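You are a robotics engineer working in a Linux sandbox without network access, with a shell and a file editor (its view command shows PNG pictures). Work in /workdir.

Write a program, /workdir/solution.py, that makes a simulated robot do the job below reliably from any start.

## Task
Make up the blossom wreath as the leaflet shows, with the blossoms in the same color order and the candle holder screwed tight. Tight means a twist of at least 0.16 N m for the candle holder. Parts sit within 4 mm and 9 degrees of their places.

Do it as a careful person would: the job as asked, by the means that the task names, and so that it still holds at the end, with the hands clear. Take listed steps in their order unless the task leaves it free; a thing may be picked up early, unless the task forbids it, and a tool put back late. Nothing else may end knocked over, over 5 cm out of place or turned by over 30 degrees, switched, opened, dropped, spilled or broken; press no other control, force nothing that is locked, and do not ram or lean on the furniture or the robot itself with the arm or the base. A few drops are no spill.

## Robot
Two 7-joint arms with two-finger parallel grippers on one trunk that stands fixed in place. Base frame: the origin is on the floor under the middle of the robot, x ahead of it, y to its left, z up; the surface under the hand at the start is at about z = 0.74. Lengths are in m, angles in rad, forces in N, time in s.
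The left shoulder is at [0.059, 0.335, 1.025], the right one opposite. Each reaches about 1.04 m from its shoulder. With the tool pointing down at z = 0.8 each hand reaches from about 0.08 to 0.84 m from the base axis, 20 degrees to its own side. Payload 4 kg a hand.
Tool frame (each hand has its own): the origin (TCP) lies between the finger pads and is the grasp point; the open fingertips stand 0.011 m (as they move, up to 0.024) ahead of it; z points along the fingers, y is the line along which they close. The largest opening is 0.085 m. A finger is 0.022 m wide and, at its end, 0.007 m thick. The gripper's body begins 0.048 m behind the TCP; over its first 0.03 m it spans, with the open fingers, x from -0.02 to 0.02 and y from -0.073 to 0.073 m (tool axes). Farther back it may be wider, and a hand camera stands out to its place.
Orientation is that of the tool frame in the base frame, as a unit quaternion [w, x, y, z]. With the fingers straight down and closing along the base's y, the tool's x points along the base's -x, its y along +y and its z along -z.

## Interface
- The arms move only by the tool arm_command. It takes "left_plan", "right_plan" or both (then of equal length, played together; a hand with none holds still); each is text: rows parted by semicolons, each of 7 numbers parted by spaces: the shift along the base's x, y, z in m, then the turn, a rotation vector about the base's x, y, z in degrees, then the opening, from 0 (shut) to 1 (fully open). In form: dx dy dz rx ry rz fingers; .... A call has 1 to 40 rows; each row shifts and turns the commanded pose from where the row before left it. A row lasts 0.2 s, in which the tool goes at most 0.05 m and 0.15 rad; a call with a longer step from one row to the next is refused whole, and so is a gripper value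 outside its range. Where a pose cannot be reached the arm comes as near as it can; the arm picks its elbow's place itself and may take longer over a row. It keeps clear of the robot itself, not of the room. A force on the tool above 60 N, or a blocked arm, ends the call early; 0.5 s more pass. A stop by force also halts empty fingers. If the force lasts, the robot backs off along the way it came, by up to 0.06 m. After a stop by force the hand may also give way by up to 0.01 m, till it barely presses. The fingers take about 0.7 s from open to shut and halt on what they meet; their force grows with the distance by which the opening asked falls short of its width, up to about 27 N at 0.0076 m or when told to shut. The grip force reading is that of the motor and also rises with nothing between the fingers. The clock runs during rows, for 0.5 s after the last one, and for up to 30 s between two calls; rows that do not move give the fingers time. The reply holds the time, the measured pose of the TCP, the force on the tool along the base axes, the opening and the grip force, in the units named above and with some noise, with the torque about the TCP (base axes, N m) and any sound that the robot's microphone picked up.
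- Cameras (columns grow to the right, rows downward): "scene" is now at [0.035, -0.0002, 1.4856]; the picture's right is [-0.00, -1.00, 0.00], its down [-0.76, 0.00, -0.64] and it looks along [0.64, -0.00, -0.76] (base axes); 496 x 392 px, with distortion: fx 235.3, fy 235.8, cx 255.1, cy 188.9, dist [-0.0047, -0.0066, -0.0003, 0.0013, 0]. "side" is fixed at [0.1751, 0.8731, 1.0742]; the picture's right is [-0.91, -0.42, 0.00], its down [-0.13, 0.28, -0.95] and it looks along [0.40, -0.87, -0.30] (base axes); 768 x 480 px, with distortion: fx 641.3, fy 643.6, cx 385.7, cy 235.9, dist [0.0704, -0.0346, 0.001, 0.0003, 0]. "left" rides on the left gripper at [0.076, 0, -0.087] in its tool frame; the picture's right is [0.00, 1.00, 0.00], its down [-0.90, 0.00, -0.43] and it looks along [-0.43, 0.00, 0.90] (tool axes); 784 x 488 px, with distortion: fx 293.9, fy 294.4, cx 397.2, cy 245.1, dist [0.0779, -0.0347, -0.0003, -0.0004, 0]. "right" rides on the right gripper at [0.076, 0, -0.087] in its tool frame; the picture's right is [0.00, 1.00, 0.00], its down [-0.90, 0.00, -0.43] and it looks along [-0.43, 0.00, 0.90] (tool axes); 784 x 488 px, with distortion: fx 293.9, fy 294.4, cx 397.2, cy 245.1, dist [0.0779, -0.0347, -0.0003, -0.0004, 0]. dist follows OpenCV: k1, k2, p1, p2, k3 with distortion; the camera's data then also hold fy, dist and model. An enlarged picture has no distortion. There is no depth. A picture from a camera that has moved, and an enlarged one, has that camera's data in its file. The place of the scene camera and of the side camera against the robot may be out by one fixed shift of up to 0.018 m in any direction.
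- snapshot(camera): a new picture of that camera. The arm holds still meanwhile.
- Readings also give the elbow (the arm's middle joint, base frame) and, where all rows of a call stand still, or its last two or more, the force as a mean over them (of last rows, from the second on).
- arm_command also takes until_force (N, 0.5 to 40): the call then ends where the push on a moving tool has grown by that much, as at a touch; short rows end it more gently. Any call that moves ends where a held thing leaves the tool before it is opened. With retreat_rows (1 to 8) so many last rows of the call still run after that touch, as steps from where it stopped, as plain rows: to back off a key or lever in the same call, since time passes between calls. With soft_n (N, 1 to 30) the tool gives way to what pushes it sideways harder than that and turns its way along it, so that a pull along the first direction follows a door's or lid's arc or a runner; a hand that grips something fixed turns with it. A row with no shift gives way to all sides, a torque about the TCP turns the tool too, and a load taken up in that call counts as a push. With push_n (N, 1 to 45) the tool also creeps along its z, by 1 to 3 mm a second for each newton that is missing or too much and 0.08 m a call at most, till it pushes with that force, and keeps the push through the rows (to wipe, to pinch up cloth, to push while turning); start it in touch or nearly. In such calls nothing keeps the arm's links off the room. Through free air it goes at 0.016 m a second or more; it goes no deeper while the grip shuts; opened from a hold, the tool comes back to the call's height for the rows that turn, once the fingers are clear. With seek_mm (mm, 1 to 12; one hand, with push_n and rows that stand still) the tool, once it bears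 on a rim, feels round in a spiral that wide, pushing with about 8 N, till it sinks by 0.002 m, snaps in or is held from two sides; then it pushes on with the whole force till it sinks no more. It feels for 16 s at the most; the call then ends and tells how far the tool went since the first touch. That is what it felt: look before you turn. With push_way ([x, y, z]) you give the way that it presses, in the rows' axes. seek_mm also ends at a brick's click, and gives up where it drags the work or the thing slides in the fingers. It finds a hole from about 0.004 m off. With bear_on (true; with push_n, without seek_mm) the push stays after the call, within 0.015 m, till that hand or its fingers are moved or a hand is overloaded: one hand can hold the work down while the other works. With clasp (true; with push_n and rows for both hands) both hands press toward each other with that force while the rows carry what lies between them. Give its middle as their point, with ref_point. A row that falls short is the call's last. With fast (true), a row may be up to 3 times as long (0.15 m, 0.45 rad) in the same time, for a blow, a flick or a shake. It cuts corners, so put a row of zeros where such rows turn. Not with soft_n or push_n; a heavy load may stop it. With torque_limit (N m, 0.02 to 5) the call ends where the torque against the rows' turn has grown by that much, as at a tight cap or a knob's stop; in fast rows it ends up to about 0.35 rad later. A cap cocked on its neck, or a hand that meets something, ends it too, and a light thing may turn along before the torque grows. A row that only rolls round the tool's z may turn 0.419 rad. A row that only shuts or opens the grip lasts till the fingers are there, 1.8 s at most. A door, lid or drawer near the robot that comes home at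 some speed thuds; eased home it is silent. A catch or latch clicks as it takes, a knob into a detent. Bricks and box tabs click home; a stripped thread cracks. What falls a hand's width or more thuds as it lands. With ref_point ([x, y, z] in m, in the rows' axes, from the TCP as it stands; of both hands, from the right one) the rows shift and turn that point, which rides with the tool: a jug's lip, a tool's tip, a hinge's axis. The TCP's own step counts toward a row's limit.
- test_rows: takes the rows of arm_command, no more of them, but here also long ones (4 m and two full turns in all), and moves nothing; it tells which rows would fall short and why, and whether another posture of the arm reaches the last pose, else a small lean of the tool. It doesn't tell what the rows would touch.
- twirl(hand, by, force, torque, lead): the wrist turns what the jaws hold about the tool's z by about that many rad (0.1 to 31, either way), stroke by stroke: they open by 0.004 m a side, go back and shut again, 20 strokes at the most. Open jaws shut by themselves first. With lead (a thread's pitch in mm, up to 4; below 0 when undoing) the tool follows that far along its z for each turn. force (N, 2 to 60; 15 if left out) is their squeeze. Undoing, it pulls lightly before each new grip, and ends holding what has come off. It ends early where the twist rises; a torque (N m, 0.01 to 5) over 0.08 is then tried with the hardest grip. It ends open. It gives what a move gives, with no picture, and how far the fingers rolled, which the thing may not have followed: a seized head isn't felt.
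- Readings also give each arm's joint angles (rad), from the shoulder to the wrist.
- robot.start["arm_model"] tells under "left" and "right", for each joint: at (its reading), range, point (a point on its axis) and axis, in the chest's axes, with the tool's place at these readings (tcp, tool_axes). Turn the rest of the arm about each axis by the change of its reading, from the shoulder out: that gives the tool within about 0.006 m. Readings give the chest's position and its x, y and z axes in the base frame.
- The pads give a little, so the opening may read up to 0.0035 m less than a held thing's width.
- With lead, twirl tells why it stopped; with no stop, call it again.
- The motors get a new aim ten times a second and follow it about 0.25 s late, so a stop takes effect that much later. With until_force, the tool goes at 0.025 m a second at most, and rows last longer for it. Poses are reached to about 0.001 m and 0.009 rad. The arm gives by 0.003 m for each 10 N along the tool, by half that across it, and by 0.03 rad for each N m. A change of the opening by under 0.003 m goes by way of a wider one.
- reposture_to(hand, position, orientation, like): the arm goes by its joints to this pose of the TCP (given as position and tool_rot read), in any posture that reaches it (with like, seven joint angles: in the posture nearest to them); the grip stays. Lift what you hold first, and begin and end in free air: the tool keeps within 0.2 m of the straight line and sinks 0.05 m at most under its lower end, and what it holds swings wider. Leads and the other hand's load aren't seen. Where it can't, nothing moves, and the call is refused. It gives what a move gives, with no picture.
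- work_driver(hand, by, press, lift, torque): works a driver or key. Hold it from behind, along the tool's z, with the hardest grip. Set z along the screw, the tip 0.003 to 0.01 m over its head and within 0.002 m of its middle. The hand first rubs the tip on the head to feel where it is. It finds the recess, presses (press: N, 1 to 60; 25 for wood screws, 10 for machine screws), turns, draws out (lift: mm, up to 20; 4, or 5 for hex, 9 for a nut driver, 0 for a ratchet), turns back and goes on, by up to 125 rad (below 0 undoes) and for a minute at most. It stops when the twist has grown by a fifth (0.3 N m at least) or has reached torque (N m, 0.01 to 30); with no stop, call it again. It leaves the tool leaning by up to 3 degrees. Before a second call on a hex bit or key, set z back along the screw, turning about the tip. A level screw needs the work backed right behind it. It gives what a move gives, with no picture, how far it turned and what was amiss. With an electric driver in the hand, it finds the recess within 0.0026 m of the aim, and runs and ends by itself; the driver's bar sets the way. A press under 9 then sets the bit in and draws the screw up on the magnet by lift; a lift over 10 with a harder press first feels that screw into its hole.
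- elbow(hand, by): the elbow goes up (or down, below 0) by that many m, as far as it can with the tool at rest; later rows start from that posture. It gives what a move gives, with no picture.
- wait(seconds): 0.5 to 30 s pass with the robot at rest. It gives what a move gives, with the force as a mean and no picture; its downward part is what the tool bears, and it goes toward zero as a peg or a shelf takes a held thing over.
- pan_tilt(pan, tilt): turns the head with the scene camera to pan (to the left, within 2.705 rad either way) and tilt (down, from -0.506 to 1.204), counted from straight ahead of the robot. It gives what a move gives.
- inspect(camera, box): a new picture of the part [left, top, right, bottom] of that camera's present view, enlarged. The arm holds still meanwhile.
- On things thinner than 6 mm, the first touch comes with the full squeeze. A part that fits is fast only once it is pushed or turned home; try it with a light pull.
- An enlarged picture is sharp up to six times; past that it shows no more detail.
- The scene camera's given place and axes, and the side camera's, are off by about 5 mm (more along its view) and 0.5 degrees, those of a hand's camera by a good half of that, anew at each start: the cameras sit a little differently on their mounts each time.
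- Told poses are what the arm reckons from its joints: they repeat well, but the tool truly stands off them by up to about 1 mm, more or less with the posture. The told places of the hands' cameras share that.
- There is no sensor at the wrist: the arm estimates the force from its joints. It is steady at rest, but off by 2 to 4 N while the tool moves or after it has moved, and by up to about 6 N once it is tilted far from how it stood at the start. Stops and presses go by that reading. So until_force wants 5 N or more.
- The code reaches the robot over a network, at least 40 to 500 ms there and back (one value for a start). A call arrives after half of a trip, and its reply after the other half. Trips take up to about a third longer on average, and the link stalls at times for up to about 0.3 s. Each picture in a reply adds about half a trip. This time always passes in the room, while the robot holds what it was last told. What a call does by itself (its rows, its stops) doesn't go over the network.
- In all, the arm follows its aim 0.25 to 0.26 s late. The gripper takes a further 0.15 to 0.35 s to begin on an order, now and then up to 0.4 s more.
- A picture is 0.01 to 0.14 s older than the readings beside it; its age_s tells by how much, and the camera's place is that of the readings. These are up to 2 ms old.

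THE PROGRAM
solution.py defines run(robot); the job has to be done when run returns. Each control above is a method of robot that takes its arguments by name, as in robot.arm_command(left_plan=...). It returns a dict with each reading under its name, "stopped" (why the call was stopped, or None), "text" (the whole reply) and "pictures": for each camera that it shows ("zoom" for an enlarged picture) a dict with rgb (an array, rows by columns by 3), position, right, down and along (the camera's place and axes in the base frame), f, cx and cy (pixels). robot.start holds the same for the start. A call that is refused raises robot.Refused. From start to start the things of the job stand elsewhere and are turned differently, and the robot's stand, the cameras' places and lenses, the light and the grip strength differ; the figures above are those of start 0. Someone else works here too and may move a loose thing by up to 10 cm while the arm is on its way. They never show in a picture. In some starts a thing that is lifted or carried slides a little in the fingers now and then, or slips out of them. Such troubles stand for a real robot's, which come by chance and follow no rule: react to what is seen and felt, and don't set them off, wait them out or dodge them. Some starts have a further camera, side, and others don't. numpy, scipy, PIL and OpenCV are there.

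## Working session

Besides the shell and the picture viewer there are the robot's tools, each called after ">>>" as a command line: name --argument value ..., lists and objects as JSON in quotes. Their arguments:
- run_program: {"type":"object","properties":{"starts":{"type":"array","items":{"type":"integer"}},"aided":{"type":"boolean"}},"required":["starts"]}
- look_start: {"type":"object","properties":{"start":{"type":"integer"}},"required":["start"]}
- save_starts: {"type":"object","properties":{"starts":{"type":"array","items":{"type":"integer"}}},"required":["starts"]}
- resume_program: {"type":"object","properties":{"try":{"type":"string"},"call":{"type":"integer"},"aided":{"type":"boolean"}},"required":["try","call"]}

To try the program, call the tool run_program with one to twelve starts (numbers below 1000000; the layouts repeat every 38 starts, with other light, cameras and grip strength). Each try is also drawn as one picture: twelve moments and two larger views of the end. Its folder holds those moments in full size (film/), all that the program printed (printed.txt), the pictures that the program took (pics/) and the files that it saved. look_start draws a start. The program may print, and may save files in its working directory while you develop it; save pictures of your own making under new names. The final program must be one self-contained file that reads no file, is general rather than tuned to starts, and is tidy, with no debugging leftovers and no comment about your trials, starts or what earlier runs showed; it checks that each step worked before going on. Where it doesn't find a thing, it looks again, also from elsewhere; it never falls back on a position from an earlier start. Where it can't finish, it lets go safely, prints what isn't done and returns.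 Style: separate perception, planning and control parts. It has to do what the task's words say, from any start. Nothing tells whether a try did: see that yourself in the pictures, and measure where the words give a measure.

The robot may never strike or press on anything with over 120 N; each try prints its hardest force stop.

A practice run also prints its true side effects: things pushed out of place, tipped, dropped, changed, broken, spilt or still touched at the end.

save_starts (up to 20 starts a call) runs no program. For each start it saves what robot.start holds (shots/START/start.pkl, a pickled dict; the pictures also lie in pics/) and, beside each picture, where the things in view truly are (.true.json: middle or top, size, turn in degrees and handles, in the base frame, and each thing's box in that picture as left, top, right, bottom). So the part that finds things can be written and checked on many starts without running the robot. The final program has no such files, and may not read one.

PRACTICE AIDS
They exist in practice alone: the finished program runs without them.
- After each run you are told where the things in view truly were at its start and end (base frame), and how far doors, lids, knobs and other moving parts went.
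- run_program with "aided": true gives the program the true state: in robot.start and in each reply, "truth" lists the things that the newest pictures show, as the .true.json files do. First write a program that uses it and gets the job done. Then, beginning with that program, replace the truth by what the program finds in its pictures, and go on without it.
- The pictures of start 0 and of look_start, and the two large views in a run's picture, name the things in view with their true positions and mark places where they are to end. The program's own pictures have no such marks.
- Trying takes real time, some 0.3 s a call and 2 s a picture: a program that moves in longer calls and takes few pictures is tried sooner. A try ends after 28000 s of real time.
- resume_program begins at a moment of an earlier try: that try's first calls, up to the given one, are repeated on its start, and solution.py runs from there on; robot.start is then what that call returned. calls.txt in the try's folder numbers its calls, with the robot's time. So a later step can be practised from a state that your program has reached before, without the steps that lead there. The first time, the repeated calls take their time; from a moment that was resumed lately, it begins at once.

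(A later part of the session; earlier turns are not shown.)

```bash
cd /workdir && cat src/30_finding.py src/35_leaflet.py
```

```text
# =============================================================================
# Perception: finding the loose parts
# =============================================================================

# The parts' hues, and how far they spread.
HUES = {"green": ((-0.42, -0.27), (0.21, 0.30)), "brass": ((0.10, -0.72), (0.22, 0.48)),
        "white": ((-0.125, 0.17), (0.06, 0.11)), "pink": ((0.40, 0.45), (0.25, 0.18)),
        "yellow": ((0.04, -0.62), (0.16, 0.36)), "purple": ((0.10, 0.77), (0.20, 0.30)),
        "wood": ((0.01, 0.0), (0.08, 0.13)), "mat": ((-0.23, 0.32), (0.07, 0.11))}
BLOSSOM_COLOURS = ("white", "pink", "yellow", "purple")
# The support from which a fit leaves no doubt, and the share of it that will do.
SURE = {"quarter": 0.62, "blossom": 0.55, "leaf": 0.48, "dish": 0.42, "holder": 0.5, "candle": 0.45, "glass": 0.36}
FAIR = 0.62


@dataclass(eq=False)
class Part:
    """A part of the kit; seat is its place on the base, once it has been put there."""
    kind: str
    colour: str
    pose: np.ndarray = None
    seat: np.ndarray = None

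    def __str__(self):
        return f"{self.colour} {self.kind}"

    @property
    def shape(self):
        return SHAPES[self.kind]

    @property
    def middle(self):
        return apply(self.pose, self.shape.skin.mean(0))

    @property
    def hulls(self):
        return [apply(self.pose, hull) for hull in self.shape.hulls]

    def box(self, margin):
        points = np.concatenate(self.hulls)
        return box_corners(points.min(0) - [margin, margin, 0], points.max(0) + [margin, margin, 0])

    def covers(self, place):
        spots = apply(self.pose, self.shape.skin) if self.kind == "quarter" else self.middle[None]
        return np.linalg.norm((spots - place) * [1, 1, 0.7], axis=1).min() < (0.012 if len(spots) > 1 else 0.024)


def likeness(hues, colour):
    middle, width = HUES[colour]
    off = (hues - middle) / width
    return 1 / (1 + (off[..., 0] ** 2 + off[..., 1] ** 2) ** 3)


def colour_share(views, points, colour):
    """For each point, how much of what the views show there has that colour."""
    shown = [view.shows(points) for view in views]
    return sum(s * likeness(view.hues(points), colour) for s, view in zip(shown, views)) / np.maximum(sum(shown), 1.3)


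def nearest_views(views, point, count=4):
    around = point + arc(0.035, 0, 12)[0]
    return sorted((v for v in views if v.shows(around).mean() > 0.45),
                  key=lambda v: flat_distance(v.eye, point) - 0.4 * v.shows(around).mean())[:count]


class Area:
    """A level grid on the mat over which things are sought, leaving out the leaflet."""

    CELL = 2 * MM

    def __init__(self, middle, halves, ground, leaflet):
        xs, ys = (at + spread(half, self.CELL) for at, half in zip(middle, halves))
        self.points, self.leaflet = grid(xs, ys, [ground]).reshape(len(xs), len(ys), 3), leaflet

    def peaks(self, layers, heights, least):
        """The places where maps, one for each height, have their peaks; the highest first."""
        best, level = np.max(layers, 0).astype(np.float32), np.argmax(layers, 0)
        cells = np.nonzero((best > least) & (best == cv2.dilate(best, np.ones((19, 19)))))
        places = self.points[cells] + np.outer(np.asarray(heights)[level[cells]], UP)
        places = places[np.argsort(-best[cells])]
        behind, aside, _ = apply(inverse(self.leaflet), places).T
        return list(places[(behind < -0.01) | (abs(aside) > 0.215)])

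    def patches(self, views, colour, size):
        """The middles of patches of a colour that are about that size."""
        heights, layers = np.arange(4, 55, 10) * MM, []
        for height in heights:
            share = colour_share(views, self.points[::2, ::2] + height * UP, colour)
            share = cv2.resize(share, self.points.shape[1::-1])
            agreed, wide = (cv2.GaussianBlur(share ** 3, (0, 0), k * size / self.CELL) for k in (0.25, 0.55))
            doubted = cv2.GaussianBlur(share * (1 - share), (0, 0), 0.55 * size / self.CELL)
            layers.append((agreed - 1.1 * wide) * (wide / (wide + doubted + 1e-3)) ** 2)
        return self.peaks(layers, heights, 0.004)

    def rings(self, views, shape):
        """The middles of level circles that could be a round part's rim."""
        across = spread(max(shape.rim_radii) + 4 * MM, self.CELL)
        offsets = across[:, None] + 1j * across
        ring = sum(np.exp(-((abs(offsets) - r) / (1.8 * MM)) ** 2) for r in shape.rim_radii)
        ring /= ring.sum()
        facing = ring * np.exp(2j * np.angle(offsets))
        heights, layers = shape.rim_z + np.array([-7, 0, 14]) * MM, []
        for height in heights:
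            total, count = 0, 0.7
            for view in views:
                pixels = view.project(self.points + height * UP)
                shown = np.float32(sample(view.clear, pixels) > 0)
                plan = cv2.GaussianBlur(view.colours(pixels, 1.0), (0, 0), 0.6)
                light = plan.mean(-1, keepdims=True)
                dx, dy = np.gradient(np.dstack([light, 1.7 * (plan - light)]), axis=(0, 1))
                weight = shown / ((dx * dx + dy * dy).sum(-1) + (0.7 * shape.faint * (light[..., 0] + 40)) ** 2)
                total += (cv2.filter2D((dx * dx - dy * dy).sum(-1) * weight, -1, facing.real)
                          + cv2.filter2D((2 * dx * dy).sum(-1) * weight, -1, facing.imag))
                count += cv2.filter2D(shown, -1, ring)
            layers.append(total / count)
        return [place - (shape.rim_z - shape.skin[:, 2].mean()) * UP for place in self.peaks(layers, heights, 0.15)]


def centred(shape, middle, rotation):
    return make_pose(middle - rotation @ shape.skin.mean(0), rotation)


def leanings(most):
    """Rotations that lean z to all sides, by up to most and about 18 degrees apart."""
    return [turn(tilt * heading(side)) for tilt in np.arange(0, most + 0.01, 18 * DEG)
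            for side in np.linspace(0, 2 * np.pi, int(20 * np.sin(tilt)) + 1, endpoint=False)]


def with_petals_matched(fit, views, prior):
    """A blossom's fit, turned about its stem so that the petals' ruffles match."""
    shape = SHAPES["blossom"]
    count = len(shape.edge)
    matches = [match_edges(view, shape, fit.pose, 2 * MM) for view in views]
    misses, slopes, weights = [], [], []
    for m in matches:
        rim = m.index < count
        rolled = np.array([shape.edge[(m.index[rim] - k) % count] @ turn(UP * k * 2 * np.pi / count).T
                           for k in range(count)])
        misses.append(((m.view.project(apply(fit.pose, rolled)) - m.pixels[rim]) * m.normals[rim]).sum(-1))
        slopes.append(m.slopes(fit.pose)[rim])
        weights.append(m.weights[rim])
    misses, slopes, weights = np.hstack(misses), np.vstack(slopes), np.hstack(weights)
    misses -= (misses * weights) @ slopes @ np.linalg.solve(slopes.T @ (slopes * weights[:, None]) + prior, slopes.T)
    likeliest = np.argsort(np.abs(misses) @ weights)[:3]
    return best_of(fit_pose(shape, spun(fit.pose, k * 2 * np.pi / count), views, prior, (MM, 0.7 * MM, 0.5 * MM))
                   for k in likeliest)


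def refit(kind, pose, views, prior, coarseness=2 * MM):
    """The exact pose of a part whose pose is known as well as the prior says."""
    shape = SHAPES[kind]
    fit = best_of([fit_pose(shape, pose, views, prior), home_in(shape, pose, views, prior, coarseness)])
    return best_of([fit, with_petals_matched(fit, views, prior)]) if kind == "blossom" else fit


def blossom_colour(hues):
    """The blossom colour that is nearest to most of the hues."""
    red, blue = np.median(hues, 0)
    if blue > 0.3 and red > -0.03:
        return "purple" if blue - red > 0.38 else "pink"
    return "yellow" if blue < -0.17 else "white"


def confirm(part, pose, views, shift=3 * MM, lean=0.15):
    """Fits a part that lies near a pose. A fit on the wrong colour has no support."""
    shape, poses = part.shape, [pose]
    if part.kind == "quarter":
        centre = make_pose(-RING_MIDDLE * heading(0))
        poses += [spun(pose @ centre, slide * DEG) @ inverse(centre) for slide in (-30, -15, 15, 30)]
        pose = poses[pose_scores(shape, pose, np.array(poses), views, 2.5 * MM).argmax()]
        lean /= 3
    fit = refit(part.kind, pose, views, stiffness(shift, lean, lever=pose[:3, :3] @ shape.skin.mean(0)))
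    skin = apply(fit.pose, shape.skin)
    hues = np.concatenate([view.hues(skin)[view.shows(skin)] for view in views] + [np.zeros((1, 2))])
    if (likeness(hues, "green").mean() > 0.4) != (part.colour == "green") and part.kind != "glass":
        fit.support = 0.0
    if part.kind == "blossom" and blossom_colour(hues) != part.colour:
        fit.support = 0.0
    return fit


def trials_at(part, middle, views, most_lean):
    """For each lean of a part, the pose in which its silhouette best covers a patch of colour."""
    shape = part.shape
    spins = {"quarter": np.arange(0, 360, 5), "leaf": np.arange(0, 72, 14.4)}.get(part.kind, np.zeros(1)) * DEG
    cell = 3 * MM if part.kind == "quarter" else 1.5 * MM
    half, play = 36, 20
    plane = middle + cell * grid(spread(half + play, 1), spread(half + play, 1), [0])
    colours = {part.colour, "green" if part.kind == "blossom" else part.colour}
    patches = [np.float32(view.shows(plane) * np.max([likeness(view.hues(plane), c) for c in colours], 0))
               .reshape(2 * (half + play) + 1, -1) for view in views]
    sights = np.array([(view.eye - middle) / (view.eye - middle)[2] for view in views])
    shifts = grid(spread(12, 1), spread(12, 1), spread(0.018, 3 * MM) / cell) @ np.r_[np.eye(3)[:2], [sights.mean(0)]]
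    cells = [np.clip(np.round(shifts - shifts[:, 2:] * sight).astype(int) + play, 0, 2 * play).T for sight in sights]

    def best_cover(pose):
        hulls = [(apply(pose, hull) - middle) / cell for hull in shape.hulls]
        cover = 0
        for patch, sight, (rows, columns, _) in zip(patches, sights, cells):
            shadow = np.zeros((2 * half + 1,) * 2, np.float32)
            for hull in hulls:
                corners = np.round(8 * ((hull - hull[:, 2:] * sight)[:, 1::-1] + half))
                cv2.fillConvexPoly(shadow, cv2.convexHull(corners.astype(np.int32, order="C")), 1, shift=3)
            margin = cv2.dilate(shadow, np.ones((9, 9))) - shadow
            cover += cv2.matchTemplate(patch, shadow - margin, cv2.TM_CCORR)[rows, columns] / shadow.sum()
        return Fit(shifted(pose, cell * shifts[cover.argmax()]), cover.max() / len(views))

    return [best_of(best_cover(centred(shape, middle, leaning @ turn(UP * spin))) for spin in spins)
            for leaning in leanings(min(most_lean, 18 * DEG) if part.kind == "quarter" else most_lean)]


def trial_poses(part, views, area, known, tipped):
    """Rough poses in which a part might lie, the likeliest first."""
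    shape, has_rim = part.shape, part.kind not in ("quarter", "leaf")

    def worthwhile(places, count):
        return [place for place in places
                if len(nearest_views(views, place)) > 1 and not any(other.covers(place) for other in known)][:count]

    standing = []
    for place in worthwhile(area.rings(views, shape), 24) if has_rim else ():
        pose, near = centred(shape, place, np.eye(3)), nearest_views(views, place)
        if part.kind != "blossom" or colour_share(near, apply(pose, shape.skin), part.colour).mean() > 0.15:
            standing.append(best_shift(shape, pose, near, grid(*[spread(2 * MM, 2 * MM)] * 3), 1.5 * MM))
    if part.colour not in HUES or (has_rim and not tipped):
        return [fit.pose for fit in ranked(standing)]
    rest = [view.without(hull for other in known if other.kind != "glass" for hull in other.hulls) for view in views]
    places = worthwhile(area.patches(rest, part.colour, 0.04 if tipped else 0.055), 6 if tipped else 16)
    if part.kind == "blossom":
        places += worthwhile(area.patches(rest, "green", 0.018), 3)
    by_place = [ranked(trials_at(part, place, nearest_views(views, place, 3), 144 * DEG * tipped)) for place in places]
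    by_rank = [ranked(fits) for fits in zip(*by_place)]
    return [fit.pose for fits in [*by_rank[:1], ranked(standing)[:3], *by_rank[1:5]] for fit in fits]


def find_parts(sought, known, views, area):
    """Gives a pose to each sought part that the views show, and tells which are still missing.

    Parts that stand are sought first, then those that lie tipped.
    """
    missing, known = list(sought), list(known)
    for tipped in (False, True):
        for kind, colour in dict.fromkeys((part.kind, part.colour) for part in missing):
            alike = [part for part in missing if (part.kind, part.colour) == (kind, colour)]
            doubtful = []

            def is_free(pose):
                return not any(other.covers(Part(kind, colour, pose).middle) for other in known)

            def accept(fit):
                if alike and is_free(fit.pose):
                    known.append(alike.pop(0))
                    known[-1].pose = fit.pose
                    missing.remove(known[-1])

            poses = filter(is_free, trial_poses(alike[0], views, area, known, tipped))
            for pose in islice(poses, 2 * len(alike) + (20 if tipped else 4)):
                near = nearest_views(views, Part(kind, colour, pose).middle)
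                if alike and len(near) > 1:
                    fit = confirm(alike[0], pose, near)
                    if 0.5 < fit.support / SURE[kind] < 1.2:
                        fit = best_of([fit, confirm(alike[0], fit.pose, near, 5 * MM, 0.2)])
                    if fit.support > SURE[kind] + 0.1 * tipped:
                        accept(fit)
                    elif tipped and fit.support > FAIR * SURE[kind]:
                        doubtful.append(fit)
            for fit in ranked(doubtful):
                accept(fit)
    return missing
# =============================================================================
# Perception: the leaflet
# =============================================================================

# An A3 sheet that leans back by 30 degrees; the origin is the middle of its lower edge.
LEAFLET_CORNERS = np.array([[0, 0.21, 0], [0, -0.21, 0], [0, -0.21, 0.297], [0, 0.21, 0.297]])
LEAFLET = Wire([line(a, b, 25) for a, b in zip(LEAFLET_CORNERS, np.roll(LEAFLET_CORNERS, -1, 0))],
               [box_corners((-0.003, -0.213, z), (0.01, 0.213, z + 0.01)) for z in np.arange(0, 0.295, 0.01)])
LEAFLET_LEAN = turn([0, 30 * DEG, 0])
# Its picture of the wreath from above: the middle, and the radius on which the picks stand.
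PLAN_MIDDLE, PLAN_RADIUS = np.array([0, -0.1265, 0.044]), 0.028
EYELET_ANGLES = (15 + 30 * np.arange(12)) * DEG


def find_leaflet(scene, views, base):
    """The leaflet's pose behind the base, from the scene camera's view and the hands' views."""
    start = make_pose(base[:3, 3] - 16 * MM * UP, LEAFLET_LEAN)
    shifts = grid(np.arange(0.13, 0.34, 0.008), spread(0.3, 0.008), [0])
    trials = ranked(best_shift(LEAFLET, nudged(start, np.r_[0, 0, 0, UP * yaw]), [scene], shifts, 5 * MM)
                    for yaw in spread(21 * DEG, 3 * DEG))
    prior = stiffness((0.012, 0.012, MM), (0.003, 0.01, 0.04))
    fits = [home_in(LEAFLET, trial.pose, views, prior, 5 * MM) for trial in trials[:3]]
    return best_of(fits + [Fit(trials[0].pose, min(trials[0].support, 0.3))])


def read_eyelet_colours(view, leaflet):
    """The colour of the pick in each eyelet, anticlockwise from a seam, or None if it can't be read."""
    names = ("green",) + BLOSSOM_COLOURS
    onto_sheet = np.array([[0, 0, 1], [0, 1, 0], [0, 0, 0]])
    spots = (PLAN_RADIUS * heading(EYELET_ANGLES)[:, None] + arc(3.6 * MM, 0, 12)[0]) @ onto_sheet + PLAN_MIDDLE
    places = apply(leaflet, spots + grid([0], spread(0.024, MM), spread(0.024, MM))[:, None, None])
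    paper = np.median(view.hues(apply(leaflet, PLAN_MIDDLE + arc(0.048, 0, 60)[0] @ onto_sheet)), 0)
    expected = np.array([HUES[name][0] for name in names]) - HUES["white"][0] + paper
    misses = np.linalg.norm(view.hues(places)[..., None, :] - expected, axis=-1).mean(2)
    is_leaf = np.arange(12) % 3 == 1
    best = np.where(is_leaf, misses[..., 0], misses[..., 1:].min(-1)).sum(1).argmin()
    colours = [names[k] for k in misses[best].argmin(1)]
    whole = colours[1::3] == ["green"] * 4 and all(colours.count(name) == 2 for name in BLOSSOM_COLOURS)
    return colours if whole and view.shows(places[best]).all() else None
```

```bash
cd /workdir && cat src/37_terrain.py src/38_closeup.py src/40_kinematics.py src/45_paths.py
```

```text
# =============================================================================
# Perception: what else lies on the table
# =============================================================================

MAT_THICKNESS, RACK_HEIGHT, CLUTTER_HEIGHT = 8 * MM, 18 * MM, 80 * MM


def map_terrain(views, area, base, parts):
    """Hulls of the mat, of the racks across it and of the other things behind it."""
    views = [view.without(hull for part in parts for hull in part.hulls) for view in views]
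    points = area.points

    def morphed(mask, operation, *size):
        return cv2.morphologyEx(np.uint8(mask), operation, np.ones([int(s / area.CELL) | 1 for s in size])) > 0

    def blobs(mask):
        outlines = cv2.findContours(np.uint8(mask), cv2.RETR_EXTERNAL, cv2.CHAIN_APPROX_SIMPLE)[0]
        return [cv2.convexHull(o)[:, 0] for o in sorted(outlines, key=cv2.contourArea, reverse=True)]

    def hulls(outlines, height):
        return [points[0, 0] + np.c_[o[:, ::-1] * area.CELL, np.full(len(o), height)] for o in outlines]

    on_base = flat_distance(points, base[:3, 3]) < BASE_RADIUS + 5 * MM
    bare_mat = morphed(colour_share(views, points, "mat") > 0.7, cv2.MORPH_OPEN, 6 * MM, 6 * MM)
    mat = cv2.boxPoints(cv2.minAreaRect(blobs(morphed(bare_mat | on_base, cv2.MORPH_CLOSE, 0.01, 0.08))[0]))
    on_mat = cv2.fillConvexPoly(np.zeros(on_base.shape, np.uint8), np.int32(mat), 1) > 0
    inner = morphed(on_mat, cv2.MORPH_ERODE, 0.03, 0.03) & ~on_base
    raised = points + RACK_HEIGHT * UP
    racks = morphed((colour_share(views, raised, "wood") > 0.6) & inner, cv2.MORPH_OPEN, 0.012, 0.012)
    racks = morphed(racks, cv2.MORPH_DILATE, 0.14, 0) & inner & (colour_share(views, raised, "mat") < 0.5)
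    table = points - MAT_THICKNESS * UP
    covered = (colour_share(views, table, "wood") < 0.15) & (sum(view.shows(table) for view in views) > 0)
    beside_leaflet = abs(apply(inverse(area.leaflet), table)[..., 1]) > 0.28
    behind = points[..., 0] > base[0, 3] + BASE_RADIUS
    clutter = morphed(covered & behind & beside_leaflet & ~on_mat, cv2.MORPH_OPEN, 0.03, 0.03)
    return hulls([mat], 0) + hulls(blobs(racks), RACK_HEIGHT) + hulls(blobs(clutter), CLUTTER_HEIGHT)
# =============================================================================
# Perception: close looks with one hand camera
# =============================================================================


def sight_lying(part, view):
    """The exact pose of a part that lies about where it was last seen, or None if it is gone."""
    prior = stiffness((2 * MM, 2 * MM, 0.7 * MM), 0.06, lever=part.middle - part.pose[:3, 3])
    fit = refit(part.kind, part.pose, [view], prior)
    if fit.support < SURE[part.kind]:
        shifts = grid(spread(0.015, 1.5 * MM), spread(0.015, 1.5 * MM), [0])
        moved = best_shift(part.shape, part.pose, [view], shifts, MM).pose
        fit = best_of([fit, refit(part.kind, moved, [view], prior / 6)])
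    return fit.pose if fit.support > FAIR * SURE[part.kind] else None


def sight_held(part, tool, view):
    """The exact pose of a part between the pads, along which it may have slid or turned, or None."""
    lever = apply(tool, 0.015 * UP) - part.pose[:3, 3]
    fits = []
    for slide, swivel in ((1.5 * MM, 0.04), (5 * MM, 0.2)):
        prior = stiffness((slide, 0.3 * MM, slide), (0.01, swivel, 0.05), tool[:3, :3], lever)
        fits.append(refit(part.kind, part.pose, [view], prior))
        if fits[-1].support > SURE[part.kind]:
            break
    return best_of(fits).pose if best_of(fits).support > FAIR * SURE[part.kind] else None


def sight_fixed(shape, pose, view, near):
    """The exact pose of something on the base, which can only slide on the mat, or None."""
    prior = stiffness((2 * MM, 2 * MM, 0.02 * MM), (1e-4, 1e-4, 0.01), lever=near - pose[:3, 3])
    fit = best_of([fit_pose(shape, pose, [view], prior), home_in(shape, pose, [view], prior)])
    return fit.pose if fit.support > 0.3 else None


def sight_moved(shape, base, view):
    """The pose of the base, with the shape that is built on it, after it has been pushed, or None."""
    rough = [best_shift(BASE_RIM, shifted(base, z * UP), [view], grid(*[spread(0.12, 5 * MM)] * 2, [0]), 3 * MM).pose
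             for z in (0, RING_HEIGHT)]
    steps = grid(*[spread(6 * MM, 3 * MM)] * 2, [0], [0], [0], spread(44 * DEG, 1.5 * DEG))
    fits = []
    for pose in rough:
        poses = variants(shifted(pose, (base[2, 3] - pose[2, 3]) * UP), steps)
        for best in np.argsort(-pose_scores(shape, pose, poses, [view], 2 * MM))[:4]:
            fits.append(fit_pose(shape, poses[best], [view], stiffness((0.01, 0.01, 0.02 * MM), (1e-4, 1e-4, 0.1))))
    return best_of(fits).pose if best_of(fits).support > 0.3 else None
# =============================================================================
# Planning: the arms' postures
# =============================================================================


class Chain:
    """One arm's joints. All methods take and give arrays of many postures at once."""

    def __init__(self, model, chest):
        self.rest = np.array(model["at"])
        self.low, self.high = np.array(model["range"]).T
        self.points = apply(chest, model["point"])
        self.axes = unit(model["axis"]) @ chest[:3, :3].T
        self.tool = chest @ make_pose(model["tcp"], turn(rotvec(np.array(model["tool_axes"]).T)))

    def forward(self, joints):
        """The tool's poses, and a point on each joint's axis with that axis."""
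        joints = np.atleast_2d(joints)
        poses = np.tile(np.eye(4), (len(joints), 1, 1))
        points, axes = [], []
        for angle, point, axis in zip((joints - self.rest).T, self.points, self.axes):
            points.append(poses[:, :3, :3] @ point + poses[:, :3, 3])
            axes.append(poses[:, :3, :3] @ axis)
            skew = np.cross(np.eye(3), axis)
            own = np.eye(3) + np.sin(angle)[:, None, None] * skew + (1 - np.cos(angle))[:, None, None] * (skew @ skew)
            poses[:, :3, :3] = poses[:, :3, :3] @ own
            poses[:, :3, 3] = points[-1] - poses[:, :3, :3] @ point
        return poses @ self.tool, np.stack(points, 1), np.stack(axes, 1)

    def solve(self, targets, joints, ease=np.ones(7), rounds=12):
        """The least change of the joints that reaches the targets, and whether it does."""
        joints = np.array(np.atleast_2d(joints), float)
        for _ in range(rounds):
            poses, points, axes = self.forward(joints)
            miss = np.c_[targets[..., :3, 3] - poses[:, :3, 3],
                         rotvec(targets[..., :3, :3] @ poses[:, :3, :3].transpose(0, 2, 1))]
            slopes = np.concatenate([np.cross(axes, poses[:, None, :3, 3] - points), axes], 2) * ease[:, None]
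            gram = slopes.transpose(0, 2, 1) @ slopes + 1e-4 * np.eye(6)
            change = (slopes @ np.linalg.solve(gram, miss[..., None]))[..., 0] * ease
            joints += change / np.maximum(1, np.abs(change).max(1, keepdims=True) / 0.5)
        return joints, np.abs(miss).max(1) < 2e-3

    def follow(self, poses, joints):
        """The postures that the arm takes along a path, or None where it can't."""
        track = []
        for pose in poses:
            joints, reached = self.solve(pose, joints, rounds=4)
            if not reached[0]:
                return None
            track.append(joints[0])
        return np.array(track)

    def strain(self, joints, strip):
        """How bad postures are. The arm is to stay over the strip (least y, greatest y)."""
        joints = np.atleast_2d(joints)
        points = self.forward(joints)[1]
        elbow, wrist = points[:, 3], points[:, 5]
        slack = np.minimum(joints - self.low, self.high - joints)
        sideways = np.c_[elbow[:, 1], wrist[:, 1]]
        outside = np.maximum(0, np.maximum(strip[0] - sideways, sideways - strip[1])).max(1)
        cost = (outside / 0.015) ** 2 + (np.maximum(0, 0.4 - slack) ** 2).sum(1) * 15
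        cost += np.maximum(0, 0.3 - abs(joints[:, 5])) * 4
        barred = (slack.min(1) < 0.08) | (elbow[:, 2] < points[:, 1, 2] + 0.05) | (wrist[:, 0] < 0.14)
        return np.where(barred, np.inf, cost)

    def postures(self, targets, strip):
        """For each tool pose, the best posture with the elbow up, and its cost."""
        swivels = np.array([0, -0.5, 0.5, -1.0, 1.0])
        targets = np.repeat(np.reshape(targets, (-1, 4, 4)), len(swivels), 0)
        joints = np.tile([0, 0.6, 0, 1.6, 0, 0.95, 0], (len(targets), 1))
        joints[:, 2] = np.resize(swivels, len(targets))
        hand_length = np.linalg.norm(self.tool[:3, 3] - self.points[5])
        wanted = targets[:, :3, 3] - hand_length * targets[:, :3, 2] - self.points[0]
        present = self.forward(joints)[1][:, 5] - self.points[0]
        joints[:, 0] = wrap(azimuth(wanted.T) - azimuth(present.T)) * self.axes[0, 2]
        poses, _, axes = self.forward(joints)
        rest = poses[:, :3, :3].transpose(0, 2, 1) @ targets[:, :3, :3]
        joints[:, 6] = (np.arctan2(rest[:, 1, 0] - rest[:, 0, 1], rest[:, 0, 0] + rest[:, 1, 1])
                        * (axes[:, 6] * poses[:, :3, 2]).sum(1))
        fixed_swivel = 1.0 - np.eye(7)[2]
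        joints = self.solve(targets, joints, fixed_swivel, rounds=10)[0]
        flipped = joints * [1, 1, 1, 1, 1, -1, 1] + [0, 0, 0, 0, np.pi, 0, np.pi]
        joints = np.stack([joints, flipped], 1).reshape(-1, 7)
        joints, reached = self.solve(np.repeat(targets, 2, 0), joints, fixed_swivel, rounds=4)
        joints = wrap(joints)
        cost = self.strain(joints, strip) + 0.4 * abs(joints[:, 2]) + 0.2 * abs(joints[:, 4])
        cost = np.where(reached, cost, np.inf).reshape(-1, 2 * len(swivels))
        best = np.arange(len(cost)), cost.argmin(1)
        return joints.reshape(len(cost), -1, 7)[best], cost[best]
# =============================================================================
# Planning: free room and paths
# =============================================================================


def cloud(hulls, spacing):
    """Points on the edges and diagonals of hulls, about one in each cell of that size."""
    points = np.concatenate([np.linspace(a, b, int(np.linalg.norm(a - b) / spacing) + 2)
                             for hull in hulls for a, b in combinations(hull, 2)])
    points = np.concatenate(list(hulls) + [points])
    return points[np.unique(np.round(points / spacing), axis=0, return_index=True)[1]]


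@lru_cache(maxsize=None)
def hand_cloud(opening_mm):
    """Points of the fingers' ends, and of the rest of the hand, in the tool frame."""
    fingers = finger_hulls(opening_mm * MM)
    return cloud(fingers[:4], 6 * MM), cloud(fingers[4:] + HAND_HULLS, 16 * MM)


class HeightMap:
    """The height of whatever stands on the table, over a grid."""

    CELL, CORNER, SIZE = 3 * MM, np.array([-0.1, -1.0]), (670, 440)

    def __init__(self, ground, hulls):
        heights = np.full(self.SIZE, ground, np.float32)
        for hull in sorted(hulls, key=lambda h: h[:, 2].max()):
            cv2.fillConvexPoly(heights, cv2.convexHull(self.cells(hull)), float(max(ground, hull[:, 2].max())))
        self._grown = {0: heights}

    def cells(self, points):
        cells = np.round((points[..., :2] - self.CORNER) / self.CELL).astype(np.int32)
        return np.clip(cells, 0, np.array(self.SIZE[::-1], np.int32) - 1)

    def clearance(self, poses, points, berth):
        """For each pose, the least height of its points over anything within berth of them."""
        grow = int(round(berth / self.CELL))
        if grow not in self._grown:
            disc = cv2.getStructuringElement(cv2.MORPH_ELLIPSE, (2 * grow + 1,) * 2)
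            self._grown[grow] = cv2.dilate(self._grown[0], disc)
        poses = np.reshape(poses, (-1, 4, 4))
        placed = points @ poses[:, :3, :3].transpose(0, 2, 1) + poses[:, None, :3, 3]
        cells = self.cells(placed)
        return (placed[..., 2] - self._grown[grow][cells[..., 1], cells[..., 0]]).min(1)


def straight(start, end, pace, spin=0.14):
    """Poses from start (left out) to end, at most pace and spin apart."""
    step = step_between(start, end)
    count = int(np.ceil(max(np.linalg.norm(step[:3]) / pace, np.linalg.norm(step[3:]) / spin, 1e-9)))
    return [nudged(start, step * k / count) for k in range(1, count + 1)]


def sweep(start, end, roll, bow, pace):
    """Poses from start to end that roll the tool by roll and bow out sideways by bow."""
    way = end[:3, 3] - start[:3, 3]
    lean = rotvec(swing(start[:3, 2], end[:3, 2]))
    count = int(max((np.linalg.norm(way) + abs(bow)) / pace, np.hypot(np.linalg.norm(lean), roll) / 0.14)) + 1
    aside = bow * unit(np.cross(way, UP))
    return np.array([spun(nudged(start, np.r_[s * way + np.sin(np.pi * s) * aside, s * lean]), s * roll)
                     for s in np.linspace(0, 1, count + 1)])


def lifted_over(heights, poses, points, gap):
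    """The poses raised into one arch that keeps the points gap above everything."""
    needed = poses[:, 2, 3] + np.maximum(0, gap - heights.clearance(poses, points, 15 * MM))
    poses = poses.copy()
    poses[:, 2, 3] = np.minimum(np.maximum.accumulate(needed), np.maximum.accumulate(needed[::-1])[::-1])
    return poses


def plan_route(chain, joints, start, end, heights, points, strip, pace, gap=15 * MM):
    """A clear path that the arm can follow from its posture, or None."""
    short = roll_between(start, end)
    bearable = max(chain.strain(joints, strip)[0], chain.postures(end, strip)[1][0]) + 0.7
    bows = np.array([0, -0.15, 0.15, -0.3, 0.3, -0.45, 0.45]) * min(0.3, flat_distance(start[:3, 3], end[:3, 3]))
    for roll in (short, short - np.copysign(2 * np.pi, short)):
        arches = [lifted_over(heights, sweep(start, end, roll, bow, pace), points, gap) for bow in bows]
        arch = arches[np.argmin([a[:, 2, 3].max() + 0.25 * abs(bow) for a, bow in zip(arches, bows)])]
        path = [start]
        for pose in [*arch, end]:
            if np.abs(step_between(path[-1], pose)).max() > 1e-5:
                path += straight(path[-1], pose, min(1.3 * pace, 0.049), 0.148)
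        track = chain.follow(path, joints)
        if track is not None and chain.strain(track, strip).max() <= min(bearable, 1e3):
            return path[1:]
    return None


def viewpoint(eye, target, yaw, mount):
    """The tool pose that puts its camera at eye, with the target well clear of the fingers."""
    upright = pointing_down(yaw)
    sight = upright @ [-np.sin(14 * DEG), 0, np.cos(14 * DEG)]
    rotation = swing(sight, unit(target - eye)) @ upright
    return make_pose(eye - rotation @ mount[:3, 3], rotation)
```

```bash
cd /workdir && cat src/50_plan.py src/60_arm.py
```

```text
# =============================================================================
# Planning: the order of work, and the grips
# =============================================================================

KIT = ([("quarter", "green")] * 4 + [("dish", "brass"), ("holder", "brass"), ("candle", "white")]
       + [("blossom", colour) for colour in BLOSSOM_COLOURS[::-1]] * 2 + [("leaf", "green")] * 4 + [("glass", "clear")])
DISH_FLOOR, CUP_FLOOR = 2.7 * MM, 15.2 * MM
# The holder's thread: its pitch, its length, and the torque to which it is tightened.
PITCH, THREAD_LENGTH, TIGHT = 1 * MM, 3 * MM, 0.26


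@dataclass
class Handling:
    """How a kind of part is gripped and put in.

    width is its size between the pads, low the height of the fingertips on it, and depth
    how far it goes down from the first possible touch to its seat.
    """
    width: float
    low: float
    depth: float

    @property
    def open_width(self):
        return self.width + 13 * MM


HANDLING = {kind: Handling(*np.array(sizes) * MM) for kind, sizes in {
    "quarter": (43.5, 4.0, 17.4), "dish": (60.2, 3.0, 13.0), "holder": (42.2, 16.0, 10.3), "leaf": (13.7, 25.5, 16.0),
    "blossom": (12.4, 35.0, 16.0), "candle": (34.0, 34.0, 18.2), "glass": (52.4, 88.0, 96.0)}.items()}


@dataclass(eq=False)
class Step:
    """A part that is to go onto its seat, given in the frame of the base."""
    kind: str
    colour: str
    seat: np.ndarray

    def __str__(self):
        return f"{self.colour} {self.kind}"


def steps_of_leaflet(eyelet_colours):
    """The leaflet's steps in their order."""
    def on_ring(angle, z):
        return make_pose(RING_MIDDLE * heading(angle) + z * UP, turn(UP * angle))

    def picks(kind, colour):
        return [Step(kind, colour, on_ring(angle, RING_HEIGHT - STEM_LENGTH))
                for angle, wanted in zip(EYELET_ANGLES, eyelet_colours) if wanted == colour]

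    return ([Step("quarter", "green", on_ring(angle * DEG, 0)) for angle in (315, 45, 225, 135)]
            + [Step("dish", "brass", np.eye(4)), Step("holder", "brass", make_pose(DISH_FLOOR * UP))]
            + picks("leaf", "green") + [step for colour in BLOSSOM_COLOURS for step in picks("blossom", colour)]
            + [Step("candle", "white", make_pose((DISH_FLOOR + CUP_FLOOR) * UP)),
               Step("glass", "clear", make_pose(DISH_FLOOR * UP))])


class Table:
    """All that is known of the things on the table. lost tells where missing parts last were."""

    def __init__(self, base):
        self.base, self.leaflet, self.terrain = base, None, None
        self.parts, self.lost = [Part(kind, colour) for kind, colour in KIT], {}
        self.middle = base[:3, 3] - BASE_THICKNESS * UP

    def known(self, but=None):
        return [part for part in self.parts if part.pose is not None and part is not but]

    def missing(self):
        return [part for part in self.parts if part.pose is None]

    def seated(self, *kinds):
        return [part for part in self.parts if part.kind in kinds and part.seat is not None]

    def loose(self, step):
        """The known parts that could serve for a step."""
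        return [part for part in self.known() if str(part) == str(step) and part.seat is None]

    def lose(self, part):
        self.lost[part] = part.middle
        part.pose = part.seat = None

    def sits(self, part, seat):
        """Whether a part sits on a seat. The holder may still stand on top of its thread."""
        off = inverse(self.base @ seat) @ part.pose
        turned = np.linalg.norm(rotvec(off[:3, :3])) if part.kind == "quarter" else tilt_of(off)
        return (flat_distance(off[:3, 3], 0) < 3 * MM and turned < 6 * DEG
                and abs(off[2, 3]) < 2.5 * MM + (part.kind == "holder") * THREAD_LENGTH)

    def strip(self, side):
        """The least and the greatest y for an arm's elbow and wrist: over its own half of the table."""
        return sorted(self.middle[1] + side * np.array([-0.2, 0.53]))

    def area(self, middle, halves):
        return Area(middle, halves, self.middle[2], self.leaflet)

    def heights(self, but=None):
        hulls = [hull for part in self.known(but) for hull in part.hulls]
        hulls += [apply(self.base, arc(BASE_RADIUS, 0, 48)[0])]
        hulls += [apply(self.base @ pose, hull) for shape, pose in BARE_BASE.members for hull in shape.hulls]
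        if self.leaflet is not None:
            hulls += [apply(self.leaflet, hull) for hull in LEAFLET.hulls]
        if self.terrain is None:
            return HeightMap(self.middle[2] + SHAPES["glass"].height, hulls)
        return HeightMap(self.middle[2] - MAT_THICKNESS, hulls + self.terrain)

    def built(self):
        """The shape of the ring as far as it is built, with the pegs and the stud that still show."""
        covered = [part.seat[:3, 3] for part in self.seated("quarter", "dish")]
        return Group([(part.shape, part.seat) for part in self.seated("quarter")]
                     + [(shape, pose) for shape, pose in BARE_BASE.members[1:]
                        if all(flat_distance(pose[:3, 3], place) > 0.04 for place in covered)])

    def host(self, step):
        """The shape, in the frame of the base, by which a step's seat is found."""
        kind = {"leaf": "quarter", "blossom": "quarter", "candle": "holder", "glass": "dish"}.get(step.kind)
        hosts = sorted(self.seated(kind), key=lambda part: flat_distance(part.seat[:3, 3], step.seat[:3, 3]))
        return Group([(hosts[0].shape, hosts[0].seat)]) if hosts else self.built()

    def move_base(self, base):
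        for part in self.seated(*SHAPES):
            part.pose = spun(base @ part.seat, roll_between(self.base @ part.seat, part.pose))
        self.base = base


def hand_on(kind, spin, lean=0.0, higher=0.0):
    """The tool's pose on a part. spin is the camera's side; lean raises that side of the hand.

    A leaning hand takes a pick's knob with the pads' lower corners, clear of its crown.
    A quarter is taken where its sides lie square to the fingers.
    """
    handling, rotation = HANDLING[kind], pointing_down(spin) @ turn([0, lean, 0])
    tip = fingertip_depth(handling.width)
    if kind in ("leaf", "blossom"):
        side = 1 if lean < 0 else -1
        on_tool = [side * 11 * MM, 0, tip]
        on_part = side * np.interp(abs(lean), (0, 25 * DEG), (11 * MM, 3.5 * MM)) * heading(spin)
    else:
        corner = 9 * MM * np.cos(lean) + 11.5 * MM * abs(np.sin(lean))
        on_tool, on_part = [0, 0, tip - 9 * MM], max(9 * MM, corner + 2.5 * MM - handling.low) * UP
    if kind == "quarter":
        on_part += RING_MIDDLE * (heading(wrap(spin - 90 * DEG, np.pi)) - heading(0))
    return make_pose(on_part + (handling.low + higher) * UP - rotation @ on_tool, rotation)


def backed_off(tool, distance):
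    return shifted(tool, -distance * tool[:3, 2])


class Planner:
    """Chooses poses for one arm, as it now stands, that keep clear of all but one part."""

    def __init__(self, table, chain, joints, side, part=None):
        self.table, self.chain, self.joints, self.side, self.part = table, chain, joints, side, part
        self.heights = table.heights(but=part)

    def costs(self, tools, width):
        """How awkward it is for the hand, opened so wide, to come to each tool pose; inf where it can't."""
        tools, strip = np.array(tools), self.table.strip(self.side)
        before = np.array([backed_off(tool, 0.08) for tool in tools])
        fingers, body = hand_cloud(round(width / MM))
        cost = 1.5 * (1 + tools[:, 2, 2])
        for berth, weight in ((3 * MM, np.inf), (6 * MM, 0.8), (12 * MM, 0.3), (21 * MM, 0.1)):
            tight = ((self.heights.clearance(tools, fingers, berth) < 1.2 * MM)
                     | (self.heights.clearance(tools, body, 2 * berth) < 2 * berth))
            cost[tight] += weight
        free = np.isfinite(cost) & (self.heights.clearance(before, body, 6 * MM) > 6 * MM)
        cost[~free] = np.inf
        if free.any():
            postures, strain = self.chain.postures(tools[free], strip)
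            cost[free] += strain + 0.06 * abs(postures[:, 6] - self.joints[6])
            cost[free] += self.chain.postures(before[free], strip)[1]
        return cost

    def best(self, tools, width):
        costs = self.costs(tools, width)
        return tools[costs.argmin()] if np.isfinite(costs.min()) else None

    def grip(self, seat):
        """The tool's pose on the part that serves best both to take it and to seat it, and its cost."""
        part, width = self.part, HANDLING[self.part.kind].open_width
        tipped, is_round = tilt_of(part.pose) > 20 * DEG, part.kind != "quarter"
        if is_round:
            spins, off_centre = np.arange(0, 360, 15) * DEG + tipped * azimuth(part.pose[2, :3]), 0
        else:
            spins = np.add.outer([90, 270], range(-30, 31, 10)).ravel() * DEG
            off_centre = 3 * abs(np.cos(spins))
        best, least = None, 12.0
        for lean, higher in grid([0, 10, -10, 18, -18, 26, -26, 35, -35, 45, 55], [0, 1.5, 3]) * [DEG, MM]:
            extra = (1.2 if tipped else 4) * abs(lean) + 0.2 * (lean < 0) + 0.6 * higher / MM
            if extra < least:
                grips = np.array([hand_on(part.kind, spin, lean, higher) for spin in spins])
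                cost = extra + off_centre + self.costs(part.pose @ grips, width)
                if cost.min() < least:
                    at_seat = self.costs(self.table.base @ seat @ grips, width)
                    cost += at_seat.min() if is_round else at_seat
                if cost.min() < least:
                    best, least = grips[cost.argmin()], cost.min()
        return best, least

    def placing(self, seat, grip):
        """The best tool pose that has the part, gripped so, on its seat, or None."""
        spins = np.arange(0, 360, 360 if self.part.kind == "quarter" else 15) * DEG
        return self.best([spun(self.table.base @ seat, spin) @ grip for spin in spins],
                         HANDLING[self.part.kind].open_width)

    def holding_down(self):
        """A pose of the shut hand just over the ring, leaning well away from its middle, or None."""
        tools = []
        for angle, camera in grid(self.side * np.arange(45, 140, 15) * DEG, [-90 * DEG, 90 * DEG]):
            rotation = turn(40 * DEG * heading(angle + 90 * DEG)) @ pointing_down(angle + camera)
            tip = self.table.base[:3, 3] + (BASE_RADIUS - 11 * MM) * heading(angle) + (RING_HEIGHT + 10 * MM) * UP
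            tools.append(backed_off(make_pose(tip, rotation), fingertip_depth(0)))
        return self.best(tools, 0)
# =============================================================================
# Control: an arm with its gripper and camera
# =============================================================================


class Trouble(Exception):
    """A step did not work out."""


class Link:
    """The robot and its newest readings."""

    def __init__(self, robot):
        self.robot, self.readings = robot, robot.start

    def call(self, tool, **arguments):
        try:
            reply = getattr(self.robot, tool)(**arguments)
        except self.robot.Refused as refusal:
            raise Trouble(f"{tool} was refused: {refusal}") from refusal
        if "clock" in reply:
            self.readings = reply
        return reply

    def enlarge(self, camera, whole, points):
        """A picture of the part of a camera's whole view that holds the points."""
        size = np.array(whole.rgb.shape[1::-1])
        pixels = np.clip(whole.project(points), 0, size)
        half = size * np.clip((np.ptp(pixels, axis=0) / size).max(), 1 / 6, 1) / 2
        middle = np.clip((pixels.min(0) + pixels.max(0)) / 2, half, size - half)
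        box = np.round(np.r_[middle - half, middle + half]).astype(int).tolist()
        return self.call("inspect", camera=camera, box=box)["pictures"]["zoom"]


class Arm:
    """aim and width are the commanded pose and opening; mount is the camera's pose on the tool."""

    def __init__(self, link, name):
        self.link, self.name = link, name
        start = link.readings
        chest = make_pose(start["chest position"], np.array(start["chest axes"]).T)
        self.chain = Chain(link.robot.start["arm_model"][name], chest)
        self.side = 1 if name == "left" else -1
        self.aim, self.width = self.pose, min(self.opening, WIDEST)
        self.whole = start["pictures"][name]
        self.mount, self.balance = inverse(self.pose) @ told_pose(self.whole), 0.0

    def reading(self, key):
        return np.array(self.link.readings[f"{self.name}_{key}"])

    @property
    def pose(self):
        return make_pose(self.reading("position"), Rotation.from_quat(np.roll(self.reading("tool_rot"), -1)).as_matrix())

    @property
    def joints(self):
        return self.reading("joint angles")

    @property
    def opening(self):
        return float(self.reading("opening"))

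    @property
    def force(self):
        return self.reading("contact_force")

    def run(self, poses, rest=0, **options):
        """Goes through the poses, one a row, and rests. Tells why it was stopped, if it was."""
        poses = list(poses)
        poses += [poses[-1] if poses else self.aim] * rest
        for first in range(0, len(poses), 40):
            batch = poses[first:first + 40]
            rows = [np.r_[step_between(a, b) / [1, 1, 1, DEG, DEG, DEG], self.width / WIDEST]
                    for a, b in zip([self.aim] + batch, batch)]
            plan = "; ".join(" ".join(f"{value:.6f}" for value in row) for row in rows)
            stopped = self.link.call("arm_command", **{f"{self.name}_plan": plan}, **options)["stopped"]
            self.aim = self.pose if stopped else batch[-1]
            if stopped:
                return stopped
        return None

    def slide(self, pose, pace, rest=0, **options):
        return self.run(straight(self.aim, pose, pace), rest, **options)

    def glide(self, poses, rest=2):
        """Goes through the poses in free air. At rest, a lasting miss is taken up into the aim."""
        stopped = self.run(poses, rest)
        if stopped:
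            raise Trouble(f"the {self.name} arm was stopped: {stopped}")
        if rest:
            miss = step_between(self.aim, self.pose)
            self.aim = nudged(self.aim, miss * (1 if np.linalg.norm(miss[:3]) > 1.5 * MM else 0.35))

    def settle(self, pose, pace=0.02):
        """Brings the tool, in free air, exactly to a pose near by."""
        for _ in range(3):
            self.glide(straight(self.aim, pose, pace))
            if np.linalg.norm(step_between(self.pose, pose)[:3]) < 1.5 * MM:
                return
        raise Trouble(f"the {self.name} arm falls short")

    def twirl(self, angle, torque):
        """Screws in (or out) by up to that angle. Tells how far, and whether the torque was reached."""
        reply = self.link.call("twirl", hand=self.name, by=angle, torque=torque, lead=np.sign(angle) * PITCH / MM)
        self.aim, self.width = self.pose, min(self.opening, WIDEST)
        return abs(reply["fingers rolled"]), "torque asked for" in (reply["stopped"] or "")

    def set_width(self, width, rest=1):
        self.width = float(np.clip(width, 0, WIDEST))
        self.run([], rest)

    def reposture(self, pose, joints):
        self.link.call("reposture_to", hand=self.name, position=pose[:3, 3].tolist(), like=joints.tolist(),
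                       orientation=np.roll(Rotation.from_matrix(pose[:3, :3]).as_quat(), 1).tolist())
        self.aim = self.pose

    def look(self, points):
        """An enlarged view of the points, with the fingers masked out."""
        camera = self.pose @ self.mount
        picture = self.link.enlarge(self.name, View(self.whole, camera), points)
        hand = [apply(self.pose, hull) for hull in finger_hulls(self.opening) + [PALM]]
        return View(picture, camera, self.balance).without(hand)
```

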